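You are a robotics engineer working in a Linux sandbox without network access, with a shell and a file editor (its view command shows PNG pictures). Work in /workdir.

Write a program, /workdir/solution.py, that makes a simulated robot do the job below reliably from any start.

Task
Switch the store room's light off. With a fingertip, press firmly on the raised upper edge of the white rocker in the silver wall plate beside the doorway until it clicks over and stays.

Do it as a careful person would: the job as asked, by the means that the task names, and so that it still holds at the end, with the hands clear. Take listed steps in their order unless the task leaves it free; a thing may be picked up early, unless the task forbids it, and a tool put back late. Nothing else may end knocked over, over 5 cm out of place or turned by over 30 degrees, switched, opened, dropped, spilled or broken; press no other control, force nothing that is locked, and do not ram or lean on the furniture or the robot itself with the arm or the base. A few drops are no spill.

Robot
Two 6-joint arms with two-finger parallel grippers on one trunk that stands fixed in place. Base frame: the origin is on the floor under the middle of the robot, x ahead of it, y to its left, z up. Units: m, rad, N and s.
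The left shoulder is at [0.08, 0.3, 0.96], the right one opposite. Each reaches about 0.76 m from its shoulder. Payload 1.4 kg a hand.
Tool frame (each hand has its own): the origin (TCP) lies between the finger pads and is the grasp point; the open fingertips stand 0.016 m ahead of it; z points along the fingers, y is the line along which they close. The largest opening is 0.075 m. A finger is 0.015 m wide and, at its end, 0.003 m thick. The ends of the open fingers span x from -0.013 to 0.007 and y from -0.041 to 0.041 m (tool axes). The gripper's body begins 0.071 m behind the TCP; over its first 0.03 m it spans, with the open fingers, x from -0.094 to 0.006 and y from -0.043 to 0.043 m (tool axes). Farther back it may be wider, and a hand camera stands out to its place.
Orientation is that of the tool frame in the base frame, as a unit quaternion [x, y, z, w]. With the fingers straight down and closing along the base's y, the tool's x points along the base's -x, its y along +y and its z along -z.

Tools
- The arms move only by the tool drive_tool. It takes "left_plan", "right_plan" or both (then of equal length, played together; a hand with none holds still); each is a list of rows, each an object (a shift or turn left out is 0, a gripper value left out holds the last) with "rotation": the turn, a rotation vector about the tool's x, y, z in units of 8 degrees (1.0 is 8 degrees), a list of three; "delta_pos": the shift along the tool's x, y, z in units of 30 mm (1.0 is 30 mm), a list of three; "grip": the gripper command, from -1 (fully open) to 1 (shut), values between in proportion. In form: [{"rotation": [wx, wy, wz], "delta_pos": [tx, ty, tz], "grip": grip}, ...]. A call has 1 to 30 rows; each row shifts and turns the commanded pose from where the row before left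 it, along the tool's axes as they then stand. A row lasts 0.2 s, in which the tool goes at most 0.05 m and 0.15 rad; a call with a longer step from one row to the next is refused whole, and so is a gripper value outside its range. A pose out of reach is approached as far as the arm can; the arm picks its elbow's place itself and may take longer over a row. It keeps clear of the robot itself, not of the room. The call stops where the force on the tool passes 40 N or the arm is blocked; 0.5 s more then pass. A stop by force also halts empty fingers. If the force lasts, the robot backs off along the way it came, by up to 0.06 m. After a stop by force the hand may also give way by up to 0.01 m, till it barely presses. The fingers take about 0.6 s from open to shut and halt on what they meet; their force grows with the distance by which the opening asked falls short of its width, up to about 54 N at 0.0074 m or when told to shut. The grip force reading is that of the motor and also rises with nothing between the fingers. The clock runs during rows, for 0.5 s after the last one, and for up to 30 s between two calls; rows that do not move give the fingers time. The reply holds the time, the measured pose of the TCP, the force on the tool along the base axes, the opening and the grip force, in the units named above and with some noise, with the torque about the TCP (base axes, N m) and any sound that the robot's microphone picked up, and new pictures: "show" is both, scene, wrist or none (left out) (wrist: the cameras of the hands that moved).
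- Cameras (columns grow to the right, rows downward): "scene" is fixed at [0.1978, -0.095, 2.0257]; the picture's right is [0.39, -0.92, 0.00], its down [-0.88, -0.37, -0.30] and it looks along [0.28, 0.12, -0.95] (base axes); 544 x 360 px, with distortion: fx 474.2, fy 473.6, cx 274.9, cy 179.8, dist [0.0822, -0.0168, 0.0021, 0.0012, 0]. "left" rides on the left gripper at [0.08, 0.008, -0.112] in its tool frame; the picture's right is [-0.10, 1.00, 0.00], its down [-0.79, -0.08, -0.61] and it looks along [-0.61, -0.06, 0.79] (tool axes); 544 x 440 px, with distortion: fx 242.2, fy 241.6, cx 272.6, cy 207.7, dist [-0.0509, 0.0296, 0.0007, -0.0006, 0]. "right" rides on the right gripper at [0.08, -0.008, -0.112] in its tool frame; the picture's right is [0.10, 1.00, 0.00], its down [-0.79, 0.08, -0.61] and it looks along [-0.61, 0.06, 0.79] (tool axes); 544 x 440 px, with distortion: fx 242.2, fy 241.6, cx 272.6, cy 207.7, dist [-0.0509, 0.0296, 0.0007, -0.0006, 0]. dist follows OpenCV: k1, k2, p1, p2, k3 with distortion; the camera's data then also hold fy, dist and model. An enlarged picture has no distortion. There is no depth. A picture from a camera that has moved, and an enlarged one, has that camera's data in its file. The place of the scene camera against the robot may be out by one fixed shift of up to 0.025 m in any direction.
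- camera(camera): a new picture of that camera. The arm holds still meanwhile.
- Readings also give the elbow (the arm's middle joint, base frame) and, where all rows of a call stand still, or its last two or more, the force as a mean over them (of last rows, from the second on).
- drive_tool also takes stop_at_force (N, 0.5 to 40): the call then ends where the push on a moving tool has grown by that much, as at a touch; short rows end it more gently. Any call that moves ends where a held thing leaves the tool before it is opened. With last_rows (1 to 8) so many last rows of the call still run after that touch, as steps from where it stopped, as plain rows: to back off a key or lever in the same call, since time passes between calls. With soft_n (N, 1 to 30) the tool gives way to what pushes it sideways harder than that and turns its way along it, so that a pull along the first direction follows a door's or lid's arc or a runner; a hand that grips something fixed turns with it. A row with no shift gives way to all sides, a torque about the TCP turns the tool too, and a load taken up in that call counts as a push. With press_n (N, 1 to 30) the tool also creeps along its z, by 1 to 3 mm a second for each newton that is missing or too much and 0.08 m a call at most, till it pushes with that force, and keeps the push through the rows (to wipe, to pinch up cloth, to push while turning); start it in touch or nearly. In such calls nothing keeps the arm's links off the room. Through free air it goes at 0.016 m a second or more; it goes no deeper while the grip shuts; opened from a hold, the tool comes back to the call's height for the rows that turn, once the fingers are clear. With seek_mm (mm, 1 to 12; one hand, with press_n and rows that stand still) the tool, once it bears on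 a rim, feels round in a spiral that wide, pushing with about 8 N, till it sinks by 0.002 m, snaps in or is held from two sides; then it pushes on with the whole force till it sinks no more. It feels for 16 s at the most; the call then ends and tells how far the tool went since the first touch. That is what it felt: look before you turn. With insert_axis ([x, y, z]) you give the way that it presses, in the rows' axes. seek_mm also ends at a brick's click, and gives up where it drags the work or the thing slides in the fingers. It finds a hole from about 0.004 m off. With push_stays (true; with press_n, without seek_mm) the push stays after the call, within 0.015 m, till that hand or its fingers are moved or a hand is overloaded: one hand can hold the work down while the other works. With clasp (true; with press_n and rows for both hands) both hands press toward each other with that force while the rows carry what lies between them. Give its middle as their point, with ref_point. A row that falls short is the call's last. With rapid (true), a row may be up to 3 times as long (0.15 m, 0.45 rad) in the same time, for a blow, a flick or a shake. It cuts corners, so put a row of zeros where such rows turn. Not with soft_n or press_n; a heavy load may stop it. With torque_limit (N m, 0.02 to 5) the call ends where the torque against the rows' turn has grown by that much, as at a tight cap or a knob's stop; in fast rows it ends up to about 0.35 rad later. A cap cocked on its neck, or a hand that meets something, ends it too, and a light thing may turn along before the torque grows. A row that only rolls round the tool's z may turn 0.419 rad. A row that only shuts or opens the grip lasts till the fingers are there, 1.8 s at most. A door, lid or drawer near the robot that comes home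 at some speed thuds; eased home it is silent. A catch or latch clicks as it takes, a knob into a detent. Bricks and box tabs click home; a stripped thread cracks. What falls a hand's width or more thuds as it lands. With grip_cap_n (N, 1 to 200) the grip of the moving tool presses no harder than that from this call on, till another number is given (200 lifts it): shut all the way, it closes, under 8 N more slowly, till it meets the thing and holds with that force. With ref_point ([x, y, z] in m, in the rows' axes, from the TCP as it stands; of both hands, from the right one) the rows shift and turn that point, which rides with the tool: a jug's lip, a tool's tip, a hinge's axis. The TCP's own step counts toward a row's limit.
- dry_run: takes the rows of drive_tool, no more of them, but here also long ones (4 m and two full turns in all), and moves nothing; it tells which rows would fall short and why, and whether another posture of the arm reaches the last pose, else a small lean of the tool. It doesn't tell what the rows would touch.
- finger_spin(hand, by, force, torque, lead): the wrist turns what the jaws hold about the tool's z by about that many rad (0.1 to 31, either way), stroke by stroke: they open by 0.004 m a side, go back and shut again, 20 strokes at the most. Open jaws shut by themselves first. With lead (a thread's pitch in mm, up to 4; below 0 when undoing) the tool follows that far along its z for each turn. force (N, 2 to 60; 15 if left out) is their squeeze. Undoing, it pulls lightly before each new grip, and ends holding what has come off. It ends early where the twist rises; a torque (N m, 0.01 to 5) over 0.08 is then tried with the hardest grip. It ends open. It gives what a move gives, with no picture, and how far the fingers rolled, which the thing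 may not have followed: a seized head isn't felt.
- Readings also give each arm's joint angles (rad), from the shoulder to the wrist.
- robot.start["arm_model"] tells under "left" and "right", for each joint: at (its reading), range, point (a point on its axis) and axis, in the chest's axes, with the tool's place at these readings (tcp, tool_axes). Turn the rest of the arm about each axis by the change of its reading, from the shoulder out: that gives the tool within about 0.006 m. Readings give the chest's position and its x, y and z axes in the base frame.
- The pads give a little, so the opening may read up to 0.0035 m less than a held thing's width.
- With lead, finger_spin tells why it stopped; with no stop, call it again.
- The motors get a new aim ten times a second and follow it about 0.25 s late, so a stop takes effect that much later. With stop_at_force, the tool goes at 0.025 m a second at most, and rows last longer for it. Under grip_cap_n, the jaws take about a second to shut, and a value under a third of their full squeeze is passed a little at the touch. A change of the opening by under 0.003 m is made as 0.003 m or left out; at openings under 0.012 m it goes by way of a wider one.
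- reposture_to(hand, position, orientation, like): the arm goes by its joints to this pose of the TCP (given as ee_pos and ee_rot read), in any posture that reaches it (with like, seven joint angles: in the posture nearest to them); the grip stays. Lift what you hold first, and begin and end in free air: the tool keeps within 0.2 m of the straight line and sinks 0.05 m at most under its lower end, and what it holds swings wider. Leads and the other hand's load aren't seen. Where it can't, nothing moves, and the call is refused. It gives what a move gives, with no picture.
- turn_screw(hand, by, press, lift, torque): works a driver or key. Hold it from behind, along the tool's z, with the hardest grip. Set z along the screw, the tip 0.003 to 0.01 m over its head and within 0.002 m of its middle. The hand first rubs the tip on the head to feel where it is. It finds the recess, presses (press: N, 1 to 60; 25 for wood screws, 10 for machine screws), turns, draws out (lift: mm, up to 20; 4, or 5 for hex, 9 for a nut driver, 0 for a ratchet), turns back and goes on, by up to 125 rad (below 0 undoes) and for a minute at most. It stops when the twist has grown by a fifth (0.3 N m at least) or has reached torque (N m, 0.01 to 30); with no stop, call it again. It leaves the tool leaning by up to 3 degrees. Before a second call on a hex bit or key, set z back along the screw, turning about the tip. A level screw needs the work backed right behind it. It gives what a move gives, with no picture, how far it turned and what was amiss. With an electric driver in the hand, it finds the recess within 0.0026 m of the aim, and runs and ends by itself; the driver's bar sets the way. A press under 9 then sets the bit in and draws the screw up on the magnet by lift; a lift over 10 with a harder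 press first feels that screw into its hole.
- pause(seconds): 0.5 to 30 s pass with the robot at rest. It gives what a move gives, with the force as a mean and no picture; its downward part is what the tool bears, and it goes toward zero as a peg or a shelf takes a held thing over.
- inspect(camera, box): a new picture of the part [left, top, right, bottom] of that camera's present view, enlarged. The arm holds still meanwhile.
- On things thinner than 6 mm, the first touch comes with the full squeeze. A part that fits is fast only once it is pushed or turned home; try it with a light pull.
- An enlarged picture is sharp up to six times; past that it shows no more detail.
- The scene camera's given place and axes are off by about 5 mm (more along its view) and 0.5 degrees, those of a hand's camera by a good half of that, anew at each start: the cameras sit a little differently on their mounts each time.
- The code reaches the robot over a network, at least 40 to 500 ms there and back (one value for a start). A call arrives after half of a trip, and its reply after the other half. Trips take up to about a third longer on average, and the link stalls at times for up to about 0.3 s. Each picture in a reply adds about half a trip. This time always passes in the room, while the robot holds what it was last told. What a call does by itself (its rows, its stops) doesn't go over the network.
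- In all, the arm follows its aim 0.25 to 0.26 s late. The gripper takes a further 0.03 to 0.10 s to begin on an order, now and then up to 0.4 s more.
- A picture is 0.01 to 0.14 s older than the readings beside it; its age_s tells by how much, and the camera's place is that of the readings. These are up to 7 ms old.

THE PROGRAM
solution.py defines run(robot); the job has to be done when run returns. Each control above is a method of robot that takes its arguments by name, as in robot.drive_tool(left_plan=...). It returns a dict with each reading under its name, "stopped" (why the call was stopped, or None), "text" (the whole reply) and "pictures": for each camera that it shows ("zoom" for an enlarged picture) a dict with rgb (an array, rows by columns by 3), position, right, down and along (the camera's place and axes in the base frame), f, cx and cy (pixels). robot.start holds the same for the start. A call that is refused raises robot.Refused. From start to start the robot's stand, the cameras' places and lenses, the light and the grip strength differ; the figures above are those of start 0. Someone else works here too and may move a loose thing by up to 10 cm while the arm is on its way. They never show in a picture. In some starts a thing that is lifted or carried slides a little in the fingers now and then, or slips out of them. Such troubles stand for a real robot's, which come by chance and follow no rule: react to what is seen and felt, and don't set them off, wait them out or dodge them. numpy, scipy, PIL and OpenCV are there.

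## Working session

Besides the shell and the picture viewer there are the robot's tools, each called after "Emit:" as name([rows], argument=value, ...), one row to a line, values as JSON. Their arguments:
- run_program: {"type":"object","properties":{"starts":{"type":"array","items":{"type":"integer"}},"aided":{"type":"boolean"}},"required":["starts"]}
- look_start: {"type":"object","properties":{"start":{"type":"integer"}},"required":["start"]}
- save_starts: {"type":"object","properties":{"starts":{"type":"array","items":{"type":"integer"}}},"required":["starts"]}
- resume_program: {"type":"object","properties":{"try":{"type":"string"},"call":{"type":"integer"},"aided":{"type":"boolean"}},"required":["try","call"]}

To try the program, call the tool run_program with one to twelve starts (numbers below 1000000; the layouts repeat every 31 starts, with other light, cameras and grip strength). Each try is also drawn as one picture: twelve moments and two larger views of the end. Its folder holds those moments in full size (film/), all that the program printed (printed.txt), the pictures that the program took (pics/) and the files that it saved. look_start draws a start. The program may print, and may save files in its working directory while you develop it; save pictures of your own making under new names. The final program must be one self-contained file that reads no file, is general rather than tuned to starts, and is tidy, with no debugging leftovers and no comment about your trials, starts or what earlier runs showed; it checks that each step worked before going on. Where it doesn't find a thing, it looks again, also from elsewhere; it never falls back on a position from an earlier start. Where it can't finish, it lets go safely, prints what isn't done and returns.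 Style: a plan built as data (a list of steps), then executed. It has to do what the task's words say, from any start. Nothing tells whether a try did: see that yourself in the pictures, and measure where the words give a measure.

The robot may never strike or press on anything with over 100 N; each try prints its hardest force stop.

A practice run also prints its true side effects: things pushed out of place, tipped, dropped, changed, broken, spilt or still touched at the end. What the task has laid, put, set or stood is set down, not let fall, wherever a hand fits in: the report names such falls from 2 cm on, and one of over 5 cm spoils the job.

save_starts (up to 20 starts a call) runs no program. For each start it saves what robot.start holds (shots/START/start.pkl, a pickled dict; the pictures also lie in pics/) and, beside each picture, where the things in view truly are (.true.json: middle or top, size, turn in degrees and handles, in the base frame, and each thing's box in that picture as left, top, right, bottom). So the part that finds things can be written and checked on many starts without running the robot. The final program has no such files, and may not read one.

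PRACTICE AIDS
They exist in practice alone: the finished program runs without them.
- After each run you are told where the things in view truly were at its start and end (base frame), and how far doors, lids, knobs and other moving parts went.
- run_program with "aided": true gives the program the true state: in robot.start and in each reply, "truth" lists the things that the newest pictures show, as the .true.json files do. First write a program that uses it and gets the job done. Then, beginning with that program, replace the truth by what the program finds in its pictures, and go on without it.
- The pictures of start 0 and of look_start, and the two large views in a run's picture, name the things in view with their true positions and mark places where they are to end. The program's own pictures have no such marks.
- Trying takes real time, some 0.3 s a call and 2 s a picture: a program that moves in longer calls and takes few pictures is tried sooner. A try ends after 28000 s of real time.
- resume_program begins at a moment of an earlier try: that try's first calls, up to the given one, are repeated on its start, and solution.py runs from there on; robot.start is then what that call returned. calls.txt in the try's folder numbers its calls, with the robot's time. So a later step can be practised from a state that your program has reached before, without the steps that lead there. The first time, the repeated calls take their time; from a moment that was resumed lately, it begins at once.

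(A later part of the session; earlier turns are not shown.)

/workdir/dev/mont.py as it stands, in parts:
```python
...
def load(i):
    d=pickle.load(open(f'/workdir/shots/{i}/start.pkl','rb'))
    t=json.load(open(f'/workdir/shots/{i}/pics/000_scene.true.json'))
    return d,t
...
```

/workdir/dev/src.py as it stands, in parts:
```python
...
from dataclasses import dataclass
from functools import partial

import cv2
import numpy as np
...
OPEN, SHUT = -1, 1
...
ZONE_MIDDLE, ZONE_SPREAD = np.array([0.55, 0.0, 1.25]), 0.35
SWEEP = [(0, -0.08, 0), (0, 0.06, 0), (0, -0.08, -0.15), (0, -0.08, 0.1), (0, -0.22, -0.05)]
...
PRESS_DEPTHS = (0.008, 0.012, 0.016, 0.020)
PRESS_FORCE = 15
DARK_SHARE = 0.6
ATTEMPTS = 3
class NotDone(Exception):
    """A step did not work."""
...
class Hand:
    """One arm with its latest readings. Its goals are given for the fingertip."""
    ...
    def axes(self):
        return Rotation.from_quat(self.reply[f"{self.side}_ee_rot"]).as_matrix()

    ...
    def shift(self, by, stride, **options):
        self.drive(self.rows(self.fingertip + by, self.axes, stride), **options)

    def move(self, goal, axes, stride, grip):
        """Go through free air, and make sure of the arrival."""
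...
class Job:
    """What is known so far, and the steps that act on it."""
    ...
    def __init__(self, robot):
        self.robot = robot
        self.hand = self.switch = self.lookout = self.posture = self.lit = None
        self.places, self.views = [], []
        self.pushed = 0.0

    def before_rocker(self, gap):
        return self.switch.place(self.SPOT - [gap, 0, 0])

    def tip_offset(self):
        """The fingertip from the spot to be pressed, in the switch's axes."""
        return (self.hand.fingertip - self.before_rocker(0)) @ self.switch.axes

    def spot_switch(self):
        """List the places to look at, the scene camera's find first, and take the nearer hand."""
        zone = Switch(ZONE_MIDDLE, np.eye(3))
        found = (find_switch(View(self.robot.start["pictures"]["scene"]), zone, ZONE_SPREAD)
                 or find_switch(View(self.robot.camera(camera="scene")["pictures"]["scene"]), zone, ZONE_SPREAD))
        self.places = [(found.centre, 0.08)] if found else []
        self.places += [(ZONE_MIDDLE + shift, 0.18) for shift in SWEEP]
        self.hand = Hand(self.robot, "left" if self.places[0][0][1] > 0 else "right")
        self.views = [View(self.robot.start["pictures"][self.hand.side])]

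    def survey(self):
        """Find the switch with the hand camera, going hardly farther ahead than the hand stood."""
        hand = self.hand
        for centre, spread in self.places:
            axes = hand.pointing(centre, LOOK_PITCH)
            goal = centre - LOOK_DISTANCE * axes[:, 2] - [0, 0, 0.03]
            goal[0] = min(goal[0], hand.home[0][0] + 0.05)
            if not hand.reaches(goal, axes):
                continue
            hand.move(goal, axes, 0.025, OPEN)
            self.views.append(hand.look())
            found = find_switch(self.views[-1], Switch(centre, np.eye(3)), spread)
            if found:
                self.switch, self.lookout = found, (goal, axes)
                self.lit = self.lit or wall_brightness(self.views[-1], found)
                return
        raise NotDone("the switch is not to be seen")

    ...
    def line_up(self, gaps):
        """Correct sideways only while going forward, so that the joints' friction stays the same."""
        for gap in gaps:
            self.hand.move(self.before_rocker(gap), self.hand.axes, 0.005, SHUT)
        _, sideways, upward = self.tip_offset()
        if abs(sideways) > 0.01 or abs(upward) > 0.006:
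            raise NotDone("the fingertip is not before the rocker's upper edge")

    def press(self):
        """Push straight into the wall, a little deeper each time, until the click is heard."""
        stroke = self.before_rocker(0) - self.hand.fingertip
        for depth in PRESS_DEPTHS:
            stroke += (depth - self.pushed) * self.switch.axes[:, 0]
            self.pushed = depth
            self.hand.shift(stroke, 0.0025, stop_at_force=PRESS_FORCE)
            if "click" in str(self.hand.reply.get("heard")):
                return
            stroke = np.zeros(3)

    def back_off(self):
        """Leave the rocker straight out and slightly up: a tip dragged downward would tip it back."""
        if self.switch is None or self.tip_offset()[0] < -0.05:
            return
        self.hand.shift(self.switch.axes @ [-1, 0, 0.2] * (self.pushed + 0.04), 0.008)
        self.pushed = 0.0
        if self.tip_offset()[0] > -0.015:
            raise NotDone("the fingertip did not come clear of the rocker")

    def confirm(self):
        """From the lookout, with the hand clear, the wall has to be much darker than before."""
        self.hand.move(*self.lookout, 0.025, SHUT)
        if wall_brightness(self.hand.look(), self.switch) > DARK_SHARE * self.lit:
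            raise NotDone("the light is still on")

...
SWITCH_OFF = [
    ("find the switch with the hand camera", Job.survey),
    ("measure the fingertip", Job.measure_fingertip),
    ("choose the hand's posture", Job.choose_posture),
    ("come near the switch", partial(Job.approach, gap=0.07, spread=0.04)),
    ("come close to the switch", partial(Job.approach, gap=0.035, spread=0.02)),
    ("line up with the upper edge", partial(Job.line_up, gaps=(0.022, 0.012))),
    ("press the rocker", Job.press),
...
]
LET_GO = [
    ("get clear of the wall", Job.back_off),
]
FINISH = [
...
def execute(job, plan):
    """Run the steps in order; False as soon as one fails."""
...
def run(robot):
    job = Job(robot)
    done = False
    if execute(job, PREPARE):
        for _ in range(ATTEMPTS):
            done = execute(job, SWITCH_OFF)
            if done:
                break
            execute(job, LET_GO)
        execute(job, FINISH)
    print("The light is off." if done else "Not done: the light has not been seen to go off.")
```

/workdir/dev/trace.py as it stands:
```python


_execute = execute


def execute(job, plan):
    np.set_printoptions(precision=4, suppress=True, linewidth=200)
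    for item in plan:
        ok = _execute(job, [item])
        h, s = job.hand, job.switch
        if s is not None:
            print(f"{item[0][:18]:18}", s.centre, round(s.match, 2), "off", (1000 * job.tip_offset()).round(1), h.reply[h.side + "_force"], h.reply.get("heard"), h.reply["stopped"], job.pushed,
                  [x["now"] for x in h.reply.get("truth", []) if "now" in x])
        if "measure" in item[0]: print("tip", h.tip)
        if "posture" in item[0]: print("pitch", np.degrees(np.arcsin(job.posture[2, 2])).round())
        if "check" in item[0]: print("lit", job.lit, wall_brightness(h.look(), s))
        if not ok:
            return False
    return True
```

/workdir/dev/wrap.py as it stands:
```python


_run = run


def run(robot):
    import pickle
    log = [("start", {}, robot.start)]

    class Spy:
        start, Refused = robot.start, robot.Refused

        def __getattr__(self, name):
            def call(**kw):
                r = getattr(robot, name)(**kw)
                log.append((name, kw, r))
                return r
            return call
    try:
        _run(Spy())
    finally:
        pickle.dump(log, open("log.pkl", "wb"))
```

Emit:
run_program(starts=[6,7,8,9,10,11,12,13,14], aided=true)

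```text
start 6: the program ran to its end; ended at 27 s after 16 calls; force stops 0; side effects: none; picture: runs/008_start6/film.png
truly, at the start (base frame, m): second light switch rocker middle [0.586, -0.1, 1.293], turned to 7.0 degrees (shut -7.0, open 7.0)
truly, at the end (base frame, m): second light switch rocker middle [0.586, -0.1, 1.293], turned to -7.0 degrees (shut -7.0, open 7.0)
truly, parts that move: second light switch rocker turns from -7 (shut) to 7 (open) degrees: 7 at the start, -7 to 7 on the way, -7 at the end
find the switch wi [ 0.5895 -0.1026  1.2995] 0.75 off [-174.2  -61.   -47. ] [2.5, -0.6, 2.4] None None 0.0 [7.0]
measure the finger [ 0.5895 -0.1026  1.2995] 0.75 off [-168.8  -60.2  -44.5] [2.5, -0.6, 2.4] None None 0.0 [7.0]
tip [ 0.0024 -0.0006  0.0214]
choose the hand's  [ 0.5895 -0.1026  1.2995] 0.75 off [-168.8  -60.2  -44.5] [2.5, -0.6, 2.4] None None 0.0 [7.0]
pitch 18.0
come near the swit [ 0.5948 -0.1042  1.3028] 0.74 off [-75.9   9.    9.9] [0.9, 2.0, 1.4] None None 0.0 [7.0]
come close to the  [ 0.5948 -0.1023  1.3027] 0.9 off [-35.3  -2.3  -2.1] [-3.1, -0.3, -2.7] None None 0.0 [7.0]
line up with the u [ 0.5948 -0.1023  1.3027] 0.9 off [-11.   -0.5  -4.1] [-3.3, -2.1, -3.6] None None 0.0 [7.0]
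press the rocker   [ 0.5948 -0.1023  1.3027] 0.9 off [2.8 0.7 0.7] [-10.8, -3.9, -6.0] click None 0.008 [-7.0]
let go of the rock [ 0.5948 -0.1023  1.3027] 0.9 off [-34.2   1.7   7.9] [6.1, 1.0, 3.5] None None 0.0 [-7.0]
check that the lig [ 0.5948 -0.1023  1.3027] 0.9 off [-187.1  -48.4  -23.8] [1.6, -0.1, 0.7] None None 0.0 [-7.0]
lit 192.65692138671875 26.451099395751953
bring the hand bac [ 0.5948 -0.1023  1.3027] 0.9 off [-195.3 -196.  -448.9] [-4.1, 0.8, -1.3] None None 0.0 [-7.0]
The light is off.

start 7: the program ran to its end; ended at 28 s after 16 calls; force stops 0; side effects: none; picture: runs/008_start7/film.png
truly, at the start (base frame, m): second light switch rocker middle [0.636, -0.05, 1.293], turned to 7.0 degrees (shut -7.0, open 7.0); teacup middle [0.43, -0.65, 0.941], turned -180.0 degrees
truly, at the end (base frame, m): second light switch rocker middle [0.636, -0.05, 1.293], turned to -7.0 degrees (shut -7.0, open 7.0); teacup middle [0.43, -0.65, 0.941], turned -180.0 degrees
truly, parts that move: second light switch rocker turns from -7 (shut) to 7 (open) degrees: 7 at the start, -7 to 7 on the way, -7 at the end
find the switch wi [ 0.6348 -0.0522  1.2883] 0.63 off [-180.7  -45.3  -30.9] [-4.4, -2.0, -7.5] None None 0.0 [7.0]
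measure the finger [ 0.6348 -0.0522  1.2883] 0.63 off [-178.8  -45.8  -33.2] [-4.4, -2.0, -7.5] None None 0.0 [7.0]
tip [ 0.0072 -0.0008  0.0178]
choose the hand's  [ 0.6348 -0.0522  1.2883] 0.63 off [-178.8  -45.8  -33.2] [-4.4, -2.0, -7.5] None None 0.0 [7.0]
pitch 18.0
come near the swit [ 0.646  -0.0508  1.2924] 0.67 off [-83.6   5.3   2. ] [-1.8, -1.3, -1.1] None None 0.0 [7.0]
come close to the  [ 0.6467 -0.0521  1.2941] 0.89 off [-36.2   0.9   4.2] [-3.9, -0.7, -1.7] None None 0.0 [7.0]
line up with the u [ 0.6467 -0.0521  1.2941] 0.89 off [-11.2  -0.7   0. ] [-4.3, -2.0, -3.5] None None 0.0 [7.0]
press the rocker   [ 0.6467 -0.0521  1.2941] 0.89 off [ 2.6  0.4 -0.1] [-13.0, -5.6, -5.8] click None 0.008 [-7.0]
let go of the rock [ 0.6467 -0.0521  1.2941] 0.89 off [-33.3   3.9  -2.8] [4.3, 2.3, 1.3] None None 0.0 [-7.0]
check that the lig [ 0.6467 -0.0521  1.2941] 0.89 off [-195.9  -27.5  -23.4] [0.5, 0.7, -2.0] None None 0.0 [-7.0]
lit 172.9254150390625 25.148832321166992
bring the hand bac [ 0.6467 -0.0521  1.2941] 0.89 off [-254.6 -259.3 -426.1] [-3.4, 0.8, 0.2] None None 0.0 [-7.0]
The light is off.

start 8: the program ran to its end; ended at 29 s after 16 calls; force stops 0; side effects: none; picture: runs/008_start8/film.png
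truly, at the start (base frame, m): second light switch rocker middle [0.636, -0.1, 1.293], turned to 7.0 degrees (shut -7.0, open 7.0)
truly, at the end (base frame, m): second light switch rocker middle [0.636, -0.1, 1.293], turned to -7.0 degrees (shut -7.0, open 7.0)
truly, parts that move: second light switch rocker turns from -7 (shut) to 7 (open) degrees: 7 at the start, -7 to 7 on the way, -7 at the end
find the switch wi [ 0.64   -0.1062  1.2913] 0.77 off [-187.4  -44.7   -3.7] [-1.9, -2.3, -4.7] None None 0.0 [7.0]
measure the finger [ 0.64   -0.1062  1.2913] 0.77 off [-183.5  -45.    -4.5] [-1.9, -2.3, -4.7] None None 0.0 [7.0]
tip [ 0.0054 -0.0011  0.0198]
choose the hand's  [ 0.64   -0.1062  1.2913] 0.77 off [-183.5  -45.    -4.5] [-1.9, -2.3, -4.7] None None 0.0 [7.0]
pitch 18.0
come near the swit [ 0.6487 -0.1036  1.2935] 0.66 off [-82.3   2.5  10.8] [-0.5, 0.2, 2.3] None None 0.0 [7.0]
come close to the  [ 0.6487 -0.1038  1.2947] 0.91 off [-34.2  -0.5  -7.4] [-5.4, -0.5, -3.1] None None 0.0 [7.0]
line up with the u [ 0.6487 -0.1038  1.2947] 0.91 off [-11.9   0.2  -0.4] [-4.4, -0.8, -3.7] None None 0.0 [7.0]
press the rocker   [ 0.6487 -0.1038  1.2947] 0.91 off [1.8 0.5 1.2] [0.4, 0.4, 0.5] click stopped in row 9 (right hand): the force on the tool changed by as much as was asked; the commanded pose now lies on the row's line, as far along as the tool got 0.008 [-7.0]
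let go of the rock [ 0.6487 -0.1038  1.2947] 0.91 off [-41.1   0.7   4.2] [3.5, 1.4, 2.7] None None 0.0 [-7.0]
check that the lig [ 0.6487 -0.1038  1.2947] 0.91 off [-197.9  -35.3   -1.2] [1.8, -0.2, -0.9] None None 0.0 [-7.0]
lit 197.46434020996094 28.043506622314453
bring the hand bac [ 0.6487 -0.1038  1.2947] 0.91 off [-243.8 -214.3 -434.7] [-2.4, 1.3, -0.3] None None 0.0 [-7.0]
The light is off.

start 9: the program ran to its end; ended at 30 s after 16 calls; force stops 0; side effects: none; picture: runs/008_start9/film.png
truly, at the start (base frame, m): second light switch rocker middle [0.586, -0.1, 1.293], turned to 7.0 degrees (shut -7.0, open 7.0)
truly, at the end (base frame, m): second light switch rocker middle [0.586, -0.1, 1.293], turned to -7.0 degrees (shut -7.0, open 7.0)
truly, parts that move: second light switch rocker turns from -7 (shut) to 7 (open) degrees: 7 at the start, -7 to 7 on the way, -7 at the end
find the switch wi [ 0.5932 -0.1106  1.2781] 0.81 off [-174.6  -39.9  -42.4] [-1.3, -1.6, -2.5] None None 0.0 [7.0]
measure the finger [ 0.5932 -0.1106  1.2781] 0.81 off [-171.2  -38.8  -40.8] [-1.3, -1.6, -2.5] None None 0.0 [7.0]
tip [0.0036 0.0001 0.0197]
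choose the hand's  [ 0.5932 -0.1106  1.2781] 0.81 off [-171.2  -38.8  -40.8] [-1.3, -1.6, -2.5] None None 0.0 [7.0]
pitch 18.0
come near the swit [ 0.6054 -0.1056  1.2832] 0.61 off [-78.9  -4.6  16.9] [1.2, 1.1, 5.2] None None 0.0 [7.0]
come close to the  [ 0.6066 -0.103   1.286 ] 0.92 off [-34.8  -2.  -10.7] [-3.0, -0.1, -2.3] None None 0.0 [7.0]
line up with the u [ 0.6066 -0.103   1.286 ] 0.92 off [-12.7   0.3  -4.5] [-3.6, -1.2, -2.3] None None 0.0 [7.0]
press the rocker   [ 0.6066 -0.103   1.286 ] 0.92 off [ 2.1 -0.   4.3] [-9.8, -2.1, -5.4] click None 0.008 [-7.0]
let go of the rock [ 0.6066 -0.103   1.286 ] 0.92 off [-33.6   0.9  12.5] [3.7, -0.1, 2.0] None None 0.0 [-7.0]
check that the lig [ 0.6066 -0.103   1.286 ] 0.92 off [-190.   -39.1  -20.3] [2.1, -0.5, -0.1] None None 0.0 [-7.0]
lit 152.6051025390625 19.789432525634766
bring the hand bac [ 0.6066 -0.103   1.286 ] 0.92 off [-192.9 -197.1 -439.3] [-2.6, 0.2, 0.9] None None 0.0 [-7.0]
The light is off.

start 10: the program ran to its end; ended at 29 s after 16 calls; force stops 0; side effects: none; picture: runs/008_start10/film.png
truly, at the start (base frame, m): second light switch rocker middle [0.636, -0.05, 1.293], turned to 7.0 degrees (shut -7.0, open 7.0); teacup middle [0.43, -0.65, 0.941], turned -180.0 degrees; teacup middle [0.28, -0.65, 0.941], turned -180.0 degrees; teacup middle [0.13, -0.65, 0.941], turned -180.0 degrees
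truly, at the end (base frame, m): second light switch rocker middle [0.636, -0.05, 1.293], turned to -7.0 degrees (shut -7.0, open 7.0); teacup middle [0.43, -0.65, 0.941], turned -180.0 degrees; teacup middle [0.28, -0.65, 0.941], turned -180.0 degrees; teacup middle [0.13, -0.65, 0.941], turned -180.0 degrees
truly, parts that move: second light switch rocker turns from -7 (shut) to 7 (open) degrees: 7 at the start, -7 to 7 on the way, -7 at the end
find the switch wi [ 0.6389 -0.0576  1.2783] 0.75 off [-187.3  -39.6  -10.6] [-1.4, -1.9, -3.5] None None 0.0 [7.0]
measure the finger [ 0.6389 -0.0576  1.2783] 0.75 off [-187.9  -40.1   -8.8] [-1.4, -1.9, -3.5] None None 0.0 [7.0]
tip [ 0.0033 -0.0005  0.0151]
choose the hand's  [ 0.6389 -0.0576  1.2783] 0.75 off [-187.9  -40.1   -8.8] [-1.4, -1.9, -3.5] None None 0.0 [7.0]
pitch 18.0
come near the swit [ 0.6499 -0.0489  1.2819] 0.79 off [-81.7  -2.3   5.7] [-0.2, 1.1, 0.8] None None 0.0 [7.0]
come close to the  [ 0.6504 -0.0502  1.2843] 0.92 off [-36.2   3.8  -3.1] [-5.2, -1.5, -3.3] None None 0.0 [7.0]
line up with the u [ 0.6504 -0.0502  1.2843] 0.92 off [-12.9  -0.5   0.2] [-6.0, -2.5, -4.2] None None 0.0 [7.0]
press the rocker   [ 0.6504 -0.0502  1.2843] 0.92 off [2.3 1.1 1.3] [-13.3, -4.2, -5.5] click None 0.008 [-7.0]
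let go of the rock [ 0.6504 -0.0502  1.2843] 0.92 off [-30.9   2.6  -1.4] [4.5, 1.5, 2.1] None None 0.0 [-7.0]
check that the lig [ 0.6504 -0.0502  1.2843] 0.92 off [-203.3  -28.1   -6.2] [2.8, 0.9, 2.5] None None 0.0 [-7.0]
lit 191.9048309326172 27.97982406616211
bring the hand bac [ 0.6504 -0.0502  1.2843] 0.92 off [-244.7 -268.3 -426.6] [-2.2, -0.8, -0.6] None None 0.0 [-7.0]
The light is off.

start 11: the program ran to its end; ended at 31 s after 16 calls; force stops 0; side effects: none; picture: runs/008_start11/film.png
truly, at the start (base frame, m): second light switch rocker middle [0.636, -0.1, 1.293], turned to 7.0 degrees (shut -7.0, open 7.0)
truly, at the end (base frame, m): second light switch rocker middle [0.636, -0.1, 1.293], turned to -7.0 degrees (shut -7.0, open 7.0)
truly, parts that move: second light switch rocker turns from -7 (shut) to 7 (open) degrees: 7 at the start, -7 to 7 on the way, -7 at the end
find the switch wi [ 0.6348 -0.0988  1.3346] 0.64 off [-202.   -49.8  -83.5] [0.1, -1.1, -1.6] None None 0.0 [7.0]
measure the finger [ 0.6348 -0.0988  1.3346] 0.64 off [-198.8  -50.9  -81.3] [0.1, -1.1, -1.6] None None 0.0 [7.0]
tip [ 0.0027 -0.0018  0.0188]
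choose the hand's  [ 0.6348 -0.0988  1.3346] 0.64 off [-198.8  -50.9  -81.3] [0.1, -1.1, -1.6] None None 0.0 [7.0]
pitch 18.0
come near the swit [ 0.6265 -0.1003  1.3236] 0.6 off [-62.5   0.6  22.9] [-4.7, -1.7, -4.0] None None 0.0 [7.0]
come close to the  [ 0.6265 -0.1008  1.3232] 0.89 off [-33.    1.3   4.1] [-3.2, -0.2, -1.9] None None 0.0 [7.0]
line up with the u [ 0.6265 -0.1008  1.3232] 0.89 off [-13.9   0.3   4.7] [-5.8, -1.7, -4.4] None None 0.0 [7.0]
press the rocker   [ 0.6265 -0.1008  1.3232] 0.89 off [3.5 0.2 3.9] [2.6, 1.1, 3.3] click stopped in row 9 (right hand): the force on the tool changed by as much as was asked; the commanded pose now lies on the row's line, as far along as the tool got 0.008 [-7.0]
let go of the rock [ 0.6265 -0.1008  1.3232] 0.89 off [-41.    0.7   5.3] [4.8, 0.8, 2.9] None None 0.0 [-7.0]
check that the lig [ 0.6265 -0.1008  1.3232] 0.89 off [-199.1  -45.6  -38.7] [0.8, 0.4, -0.6] None None 0.0 [-7.0]
lit 182.63153076171875 20.447017669677734
bring the hand bac [ 0.6265 -0.1008  1.3232] 0.89 off [-254.4 -223.1 -442.4] [-4.8, 0.5, 0.1] None None 0.0 [-7.0]
The light is off.

start 12: the program ran to its end; ended at 27 s after 16 calls; force stops 0; side effects: none; picture: runs/008_start12/film.png
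truly, at the start (base frame, m): second light switch rocker middle [0.586, -0.1, 1.293], turned to 7.0 degrees (shut -7.0, open 7.0)
truly, at the end (base frame, m): second light switch rocker middle [0.586, -0.1, 1.293], turned to -7.0 degrees (shut -7.0, open 7.0)
truly, parts that move: second light switch rocker turns from -7 (shut) to 7 (open) degrees: 7 at the start, -7 to 7 on the way, -7 at the end
find the switch wi [ 0.5872 -0.108   1.2892] 0.71 off [-174.3  -35.4  -30.6] [-0.1, 0.0, -1.3] None None 0.0 [7.0]
measure the finger [ 0.5872 -0.108   1.2892] 0.71 off [-176.1  -33.4  -34.2] [-0.1, 0.0, -1.3] None None 0.0 [7.0]
tip [0.0086 0.0027 0.0154]
choose the hand's  [ 0.5872 -0.108   1.2892] 0.71 off [-176.1  -33.4  -34.2] [-0.1, 0.0, -1.3] None None 0.0 [7.0]
pitch 18.0
come near the swit [ 0.5957 -0.1003  1.289 ] 0.58 off [-81.9  -2.8  15.3] [-1.4, 0.4, 0.4] None None 0.0 [7.0]
come close to the  [ 0.5945 -0.1     1.2903] 0.92 off [-29.9   0.1  -9.8] [-4.1, -0.9, -3.1] None None 0.0 [7.0]
line up with the u [ 0.5945 -0.1     1.2903] 0.92 off [-11.1  -1.5  -2.7] [-5.1, -1.1, -3.6] None None 0.0 [7.0]
press the rocker   [ 0.5945 -0.1     1.2903] 0.92 off [2.8 0.3 1.3] [-12.3, -3.2, -5.8] click None 0.008 [-7.0]
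let go of the rock [ 0.5945 -0.1     1.2903] 0.92 off [-34.9   1.2   8.6] [4.4, 1.1, 1.4] None None 0.0 [-7.0]
check that the lig [ 0.5945 -0.1     1.2903] 0.92 off [-181.   -27.1  -28.9] [1.0, 0.0, -0.1] None None 0.0 [-7.0]
lit 181.62913513183594 18.811628341674805
bring the hand bac [ 0.5945 -0.1     1.2903] 0.92 off [-185.7 -224.6 -425.7] [-7.8, 0.5, -1.4] None None 0.0 [-7.0]
The light is off.

start 13: the program ran to its end; ended at 31 s after 17 calls; force stops 0; side effects: none; picture: runs/008_start13/film.png
truly, at the start (base frame, m): second light switch rocker middle [0.636, -0.05, 1.293], turned to 7.0 degrees (shut -7.0, open 7.0)
truly, at the end (base frame, m): second light switch rocker middle [0.636, -0.05, 1.293], turned to -7.0 degrees (shut -7.0, open 7.0)
truly, parts that move: second light switch rocker turns from -7 (shut) to 7 (open) degrees: 7 at the start, -7 to 7 on the way, -7 at the end
find the switch wi [ 0.6197 -0.0485  1.3375] 0.68 off [-178.   -66.7  -54.6] [1.3, -0.5, 3.2] None None 0.0 [7.0]
measure the finger [ 0.6197 -0.0485  1.3375] 0.68 off [-175.8  -68.2  -50.9] [1.3, -0.5, 3.2] None None 0.0 [7.0]
tip [ 0.0011 -0.0021  0.0171]
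choose the hand's  [ 0.6197 -0.0485  1.3375] 0.68 off [-175.8  -68.2  -50.9] [1.3, -0.5, 3.2] None None 0.0 [7.0]
pitch 24.0
come near the swit [ 0.6202 -0.0584  1.3298] 0.74 off [-69.7  14.5  10.5] [-4.2, -2.6, -3.0] None None 0.0 [7.0]
come close to the  [ 0.6211 -0.0574  1.3293] 0.9 off [-34.6  -1.5   1.9] [-4.9, -2.4, -2.8] None None 0.0 [7.0]
line up with the u [ 0.6211 -0.0574  1.3293] 0.9 off [-13.   -0.5   1. ] [-4.2, -2.4, -3.6] None None 0.0 [7.0]
press the rocker   [ 0.6211 -0.0574  1.3293] 0.9 off [2.3 1.1 1.1] [1.5, 2.0, 2.7] click stopped in row 10 (right hand): the force on the tool changed by as much as was asked; the commanded pose now lies on the row's line, as far along as the tool got 0.008 [-7.0]
let go of the rock [ 0.6211 -0.0574  1.3293] 0.9 off [-40.8   3.5   3.3] [3.8, 2.4, 2.7] None None 0.0 [-7.0]
check that the lig [ 0.6211 -0.0574  1.3293] 0.9 off [-180.3  -47.6  -39.3] [0.9, -0.2, -1.5] None None 0.0 [-7.0]
lit 188.79263305664062 24.508459091186523
bring the hand bac [ 0.6211 -0.0574  1.3293] 0.9 off [-254.7 -255.  -445.9] [0.9, 0.7, -0.8] None None 0.0 [-7.0]
The light is off.

start 14: the program ran to its end; ended at 28 s after 16 calls; force stops 0; side effects: none; picture: runs/008_start14/film.png
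truly, at the start (base frame, m): second light switch rocker middle [0.636, -0.1, 1.293], turned to 7.0 degrees (shut -7.0, open 7.0); teacup middle [0.43, -0.7, 0.941], turned -180.0 degrees; teacup middle [0.28, -0.7, 0.941], turned -180.0 degrees
truly, at the end (base frame, m): second light switch rocker middle [0.636, -0.1, 1.293], turned to -7.0 degrees (shut -7.0, open 7.0); teacup middle [0.43, -0.7, 0.941], turned -180.0 degrees; teacup middle [0.28, -0.7, 0.941], turned -180.0 degrees
truly, parts that move: second light switch rocker turns from -7 (shut) to 7 (open) degrees: 7 at the start, -7 to 7 on the way, -7 at the end
find the switch wi [ 0.6417 -0.0952  1.2837] 0.76 off [-189.6  -51.1  -14.8] [0.5, 0.2, 1.2] None None 0.0 [7.0]
measure the finger [ 0.6417 -0.0952  1.2837] 0.76 off [-188.6  -47.2  -13.7] [0.5, 0.2, 1.2] None None 0.0 [7.0]
tip [0.0037 0.0036 0.0176]
choose the hand's  [ 0.6417 -0.0952  1.2837] 0.76 off [-188.6  -47.2  -13.7] [0.5, 0.2, 1.2] None None 0.0 [7.0]
pitch 18.0
come near the swit [ 0.6491 -0.0992  1.2886] 0.78 off [-79.8   4.9  -4.9] [-2.9, -0.6, -0.6] None None 0.0 [7.0]
come close to the  [ 0.6508 -0.0991  1.2899] 0.92 off [-37.6   3.    3.9] [-5.1, -2.4, -4.8] None None 0.0 [7.0]
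line up with the u [ 0.6508 -0.0991  1.2899] 0.92 off [-12.5  -0.8  -0.3] [-4.3, -1.6, -2.7] None None 0.0 [7.0]
press the rocker   [ 0.6508 -0.0991  1.2899] 0.92 off [2.5 1.2 0.8] [-13.1, -3.8, -6.3] click None 0.008 [-7.0]
let go of the rock [ 0.6508 -0.0991  1.2899] 0.92 off [-32.1   2.    0.5] [4.6, 1.0, 2.9] None None 0.0 [-7.0]
check that the lig [ 0.6508 -0.0991  1.2899] 0.92 off [-202.2  -38.2  -21.9] [0.5, -0.7, -3.3] None None 0.0 [-7.0]
lit 162.70376586914062 20.553874969482422
bring the hand bac [ 0.6508 -0.0991  1.2899] 0.92 off [-249.3 -182.  -443.2] [-3.9, 0.2, -0.6] None None 0.0 [-7.0]
The light is off.
```

```bash
cd /workdir && cat > dev/t6.py <<'E'
import pickle, sys, glob, numpy as np
from scipy.spatial.transform import Rotation as R
np.set_printoptions(precision=1, suppress=True, linewidth=200)
for d in sys.argv[1:]:
    log = pickle.load(open(d + "/log.pkl", "rb"))
    prev = log[0][2]
    print(d)
    for name, kw, r in log[1:]:
        if name != "drive_tool": continue
        M = R.from_quat(prev["right_ee_rot"]).as_matrix(); cmd = np.zeros(3)
        for row in kw["right_plan"]:
            cmd += M @ np.array(row.get("delta_pos", [0, 0, 0])) * 0.03
            M = M @ R.from_rotvec(np.radians(8) * np.array(row.get("rotation", [0, 0, 0]))).as_matrix()
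        got = np.array(r["right_ee_pos"]) - prev["right_ee_pos"]
        rot = np.degrees((R.from_quat(r["right_ee_rot"]) * R.from_matrix(M).inv()).as_rotvec())
        if np.linalg.norm(cmd) < 0.07: print("   cmd", cmd * 1000, "got", got * 1000, "err", (got - cmd) * 1000, "rot err", rot)
        prev = r
E
python dev/t6.py runs/008_start{6,7,8,9,11,12,13}
```

```text
runs/008_start6
   cmd [ 40.9 -10.2  -8.7] got [ 40.7 -10.2 -10.5] err [-0.2 -0.  -1.8] rot err [-0.4  0.1 -0.1]
   cmd [13.4  1.8  2.3] got [13.2  2.2  7.3] err [-0.2  0.4  5. ] rot err [ 0.4 -0.9  0.2]
   cmd [10.2 -0.7 -5.2] got [11.2 -1.3 -8.9] err [ 1.  -0.6 -3.7] rot err [-0.4  0.7 -0.1]
   cmd [19.  -0.1  4.4] got [13.7  0.7  5.2] err [-5.3  0.8  0.8] rot err [-0.1  0.5  0.1]
   cmd [-48.1   1.8   8.8] got [-37.    2.3   6.3] err [11.1  0.5 -2.5] rot err [ 0.7 -0.5  0.3]
runs/008_start7
   cmd [48.6 -5.1 -3. ] got [47.9 -6.7  2. ] err [-0.7 -1.6  5. ] rot err [-0.  -1.1 -0.3]
   cmd [14.2 -0.3 -4.3] got [14.1  0.5 -3. ] err [-0.1  0.8  1.3] rot err [-0.1 -0.   0.1]
   cmd [10.1 -0.5 -1.3] got [10.9 -1.2 -1.3] err [ 0.8 -0.7 -0. ] rot err [0. 0. 0.]
   cmd [19.2  1.2 -0.1] got [13.8  1.5  0.2] err [-5.4  0.3  0.3] rot err [-0.6  1.  -0.1]
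   cmd [-47.9  -1.9   9.8] got [-36.    2.5  -2.3] err [ 11.9   4.4 -12.1] rot err [0.5 0.3 0.5]
runs/008_start8
   cmd [ 47.2  -1.8 -10.8] got [ 48.   -1.6 -16.9] err [ 0.8  0.2 -6.1] rot err [-0.5 -0.  -0.3]
   cmd [12.2  0.   7.3] got [12.3  0.7 10. ] err [0.1 0.7 2.7] rot err [ 0.1 -0.4  0.1]
   cmd [ 9.9 -0.9 -3. ] got [10.  -0.6 -3.3] err [ 0.1  0.3 -0.3] rot err [-0.   0.2  0. ]
   cmd [19.9 -0.5  0.2] got [13.7  0.   1.9] err [-6.2  0.5  1.7] rot err [-0.5  1.2  0. ]
   cmd [-47.9   0.2  10. ] got [-42.8   0.5   3.6] err [ 5.1  0.3 -6.4] rot err [0.  0.4 0.2]
runs/008_start9
   cmd [ 43.4   2.7 -17.8] got [ 44.3   3.1 -25.8] err [ 0.9  0.4 -8. ] rot err [-0.8  0.4 -0.3]
   cmd [13.1  1.7 10.4] got [12.6  2.6 15. ] err [-0.5  0.9  4.6] rot err [ 0.  -0.5  0.2]
   cmd [10.5 -1.4 -5. ] got [ 9.7 -1.1 -9.2] err [-0.8  0.3 -4.2] rot err [-0.1  0.8 -0.1]
   cmd [20.8 -1.   4.1] got [15.  -0.7  8.4] err [-5.8  0.3  4.3] rot err [ 0.1 -0.2 -0.1]
   cmd [-47.7   1.9  10.6] got [-35.4   2.3   8.8] err [12.3  0.4 -1.8] rot err [ 0.7 -0.4  0.4]
runs/008_start11
   cmd [ 28.3  -0.4 -21.8] got [ 29.5  -0.5 -19.7] err [ 1.2 -0.1  2.1] rot err [-0.3 -0.7 -0.1]
   cmd [11.2 -1.4 -3.4] got [11.1 -2.1 -4.6] err [-0.1 -0.7 -1.2] rot err [-0.3  0.1  0.2]
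   cmd [10.1  0.4  2. ] got [7.9 0.5 6.3] err [-2.2  0.1  4.3] rot err [ 0.2 -0.6 -0.1]
   cmd [22.2 -0.5 -3.1] got [17.4 -0.5  0.5] err [-4.8  0.   3.6] rot err [-0.1  0.2  0.1]
   cmd [-48.6   0.6   6. ] got [-44.5   1.4  -1.5] err [ 4.1  0.8 -7.5] rot err [-0.1  0.8  0.3]
runs/008_start12
   cmd [ 47.    2.  -14.8] got [ 51.1   2.8 -22.5] err [ 4.1  0.8 -7.7] rot err [-0.7  0.6  0.2]
   cmd [ 8.  -0.8  9.6] got [ 5.3  0.8 14.2] err [-2.7  1.6  4.6] rot err [ 0.4 -0.9  0. ]
   cmd [12.6 -2.  -5. ] got [13.5 -3.3 -7.6] err [ 0.9 -1.3 -2.6] rot err [-0.4  0.5 -0.1]
   cmd [19.1  0.7  2.6] got [14.   1.1  4.1] err [-5.1  0.4  1.5] rot err [-0.1  0.6  0.1]
   cmd [-47.9   1.1  10.2] got [-37.6   1.6   7.6] err [10.3  0.5 -2.6] rot err [ 0.5 -0.5  0.2]
runs/008_start13
   cmd [ 34.8 -15.8  -8.2] got [ 35.7 -16.9  -7.5] err [ 0.9 -1.1  0.7] rot err [-0.3 -0.2 -0.1]
   cmd [12.8  1.1 -0.7] got [12.   1.7  1.4] err [-0.8  0.6  2.1] rot err [ 0.3 -0.5 -0. ]
   cmd [10.8 -0.8 -1.3] got [ 9.7 -1.3 -0.5] err [-1.1 -0.5  0.8] rot err [ 0.  -0.1  0. ]
   cmd [21.  -0.1  1. ] got [15.1  1.1  2. ] err [-5.9  1.2  1. ] rot err [-0.7  1.3  0. ]
   cmd [-48.7   1.2   5.1] got [-43.1   3.5  -1.6] err [ 5.6  2.3 -6.7] rot err [-0.5  0.6  0.3]
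```

```bash
cd /workdir && cp dev/src.py dev/src_v1.py && python - <<'E'
p='dev/src.py'
s=open(p).read()
def sub(a,b):
    global s
    assert s.count(a)==1,(s.count(a),a)
    s=s.replace(a,b)
sub("from functools import partial\n","from functools import partial\nfrom itertools import cycle, islice\n")
sub("DARK_SHARE = 0.6","DARK_SHARE = 0.5")
sub('''        self.hand = self.switch = self.lookout = self.posture = self.lit = None
        self.places, self.views = [], []
        self.pushed = 0.0
''','''        self.hand = self.places = self.switch = self.lookout = self.posture = self.lit = None
        self.views = []
        self.lead = 0.0  # How far the arm's command lies beyond the fingertip while it presses.
''')
sub('''    def spot_switch(self):
''','''    def stroke_to(self, gap):
        """The fingertip's way to `gap` before the spot; half of the sideways miss is taken up, for damping."""
        return self.switch.axes @ (([-gap, 0, 0] - self.tip_offset()) * [1, 0.5, 0.5])

    def spot_switch(self):
''')
sub('''        self.places = [(found.centre, 0.08)] if found else []
        self.places += [(ZONE_MIDDLE + shift, 0.18) for shift in SWEEP]
        self.hand = Hand(self.robot, "left" if self.places[0][0][1] > 0 else "right")
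''','''        places = [(found.centre, 0.08)] if found else []
        places += [(ZONE_MIDDLE + shift, 0.18) for shift in SWEEP]
        self.places = cycle(places)
        self.hand = Hand(self.robot, "left" if found and found.centre[1] > 0 else "right")
''')
sub('''        for centre, spread in self.places:
''','''        for centre, spread in islice(self.places, len(SWEEP) + 1):
''')
sub("self.lit = self.lit or wall_brightness","self.lit = wall_brightness")
sub('''            self.hand.move(self.before_rocker(gap), self.hand.axes, 0.005, SHUT)
''','''            self.hand.move(self.hand.fingertip + self.stroke_to(gap), self.hand.axes, 0.005, SHUT)
''')
sub('''        stroke = self.before_rocker(0) - self.hand.fingertip
        for depth in PRESS_DEPTHS:
            stroke += (depth - self.pushed) * self.switch.axes[:, 0]
            self.pushed = depth
            self.hand.shift(stroke, 0.0025, stop_at_force=PRESS_FORCE)
            if "click" in str(self.hand.reply.get("heard")):
                return
            stroke = np.zeros(3)
''','''        for depth in PRESS_DEPTHS:
            self.hand.shift(self.stroke_to(self.lead - depth), 0.0025, stop_at_force=PRESS_FORCE)
            self.lead = 0.0 if self.hand.reply["stopped"] else max(depth - self.tip_offset()[0], 0.0)
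            if "click" in str(self.hand.reply.get("heard")):
                return
        raise NotDone("no click was heard")
''')
sub('''(self.pushed + 0.04), 0.008)
        self.pushed = 0.0
''','''(self.lead + 0.04), 0.008)
        self.lead = 0.0
''')
sub('''        self.hand.move(*self.lookout, 0.025, SHUT)
        if wall_brightness''','''        if self.lookout is None:
            raise NotDone("the switch has not been found")
        self.hand.move(*self.lookout, 0.025, SHUT)
        if wall_brightness''')
sub("gaps=(0.022, 0.012)","gaps=(0.026, 0.018, 0.011)")
sub('''LET_GO = [
    ("get clear of the wall", Job.back_off),
]''','''RECOVER = [
    ("get clear of the wall", Job.back_off),
    ("check that the light is off", Job.confirm),
]''')
sub('''        for _ in range(ATTEMPTS):
            done = execute(job, SWITCH_OFF)
            if done:
                break
            execute(job, LET_GO)
''','''        done = any(execute(job, SWITCH_OFF) or execute(job, RECOVER) for _ in range(ATTEMPTS))
''')
open(p,'w').write(s)
p='dev/trace.py'
s=open(p).read()
s=s.replace("job.pushed","round(job.lead,4)").replace('h.reply["stopped"],','bool(h.reply["stopped"]),').replace('if "check" in item[0]:','if "check" in item[0] and s is not None:')
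open(p,'w').write(s)
E
cat dev/src.py dev/trace.py dev/wrap.py > solution.py; python -c "import ast;ast.parse(open('solution.py').read())"
```

```text
(no output)
```

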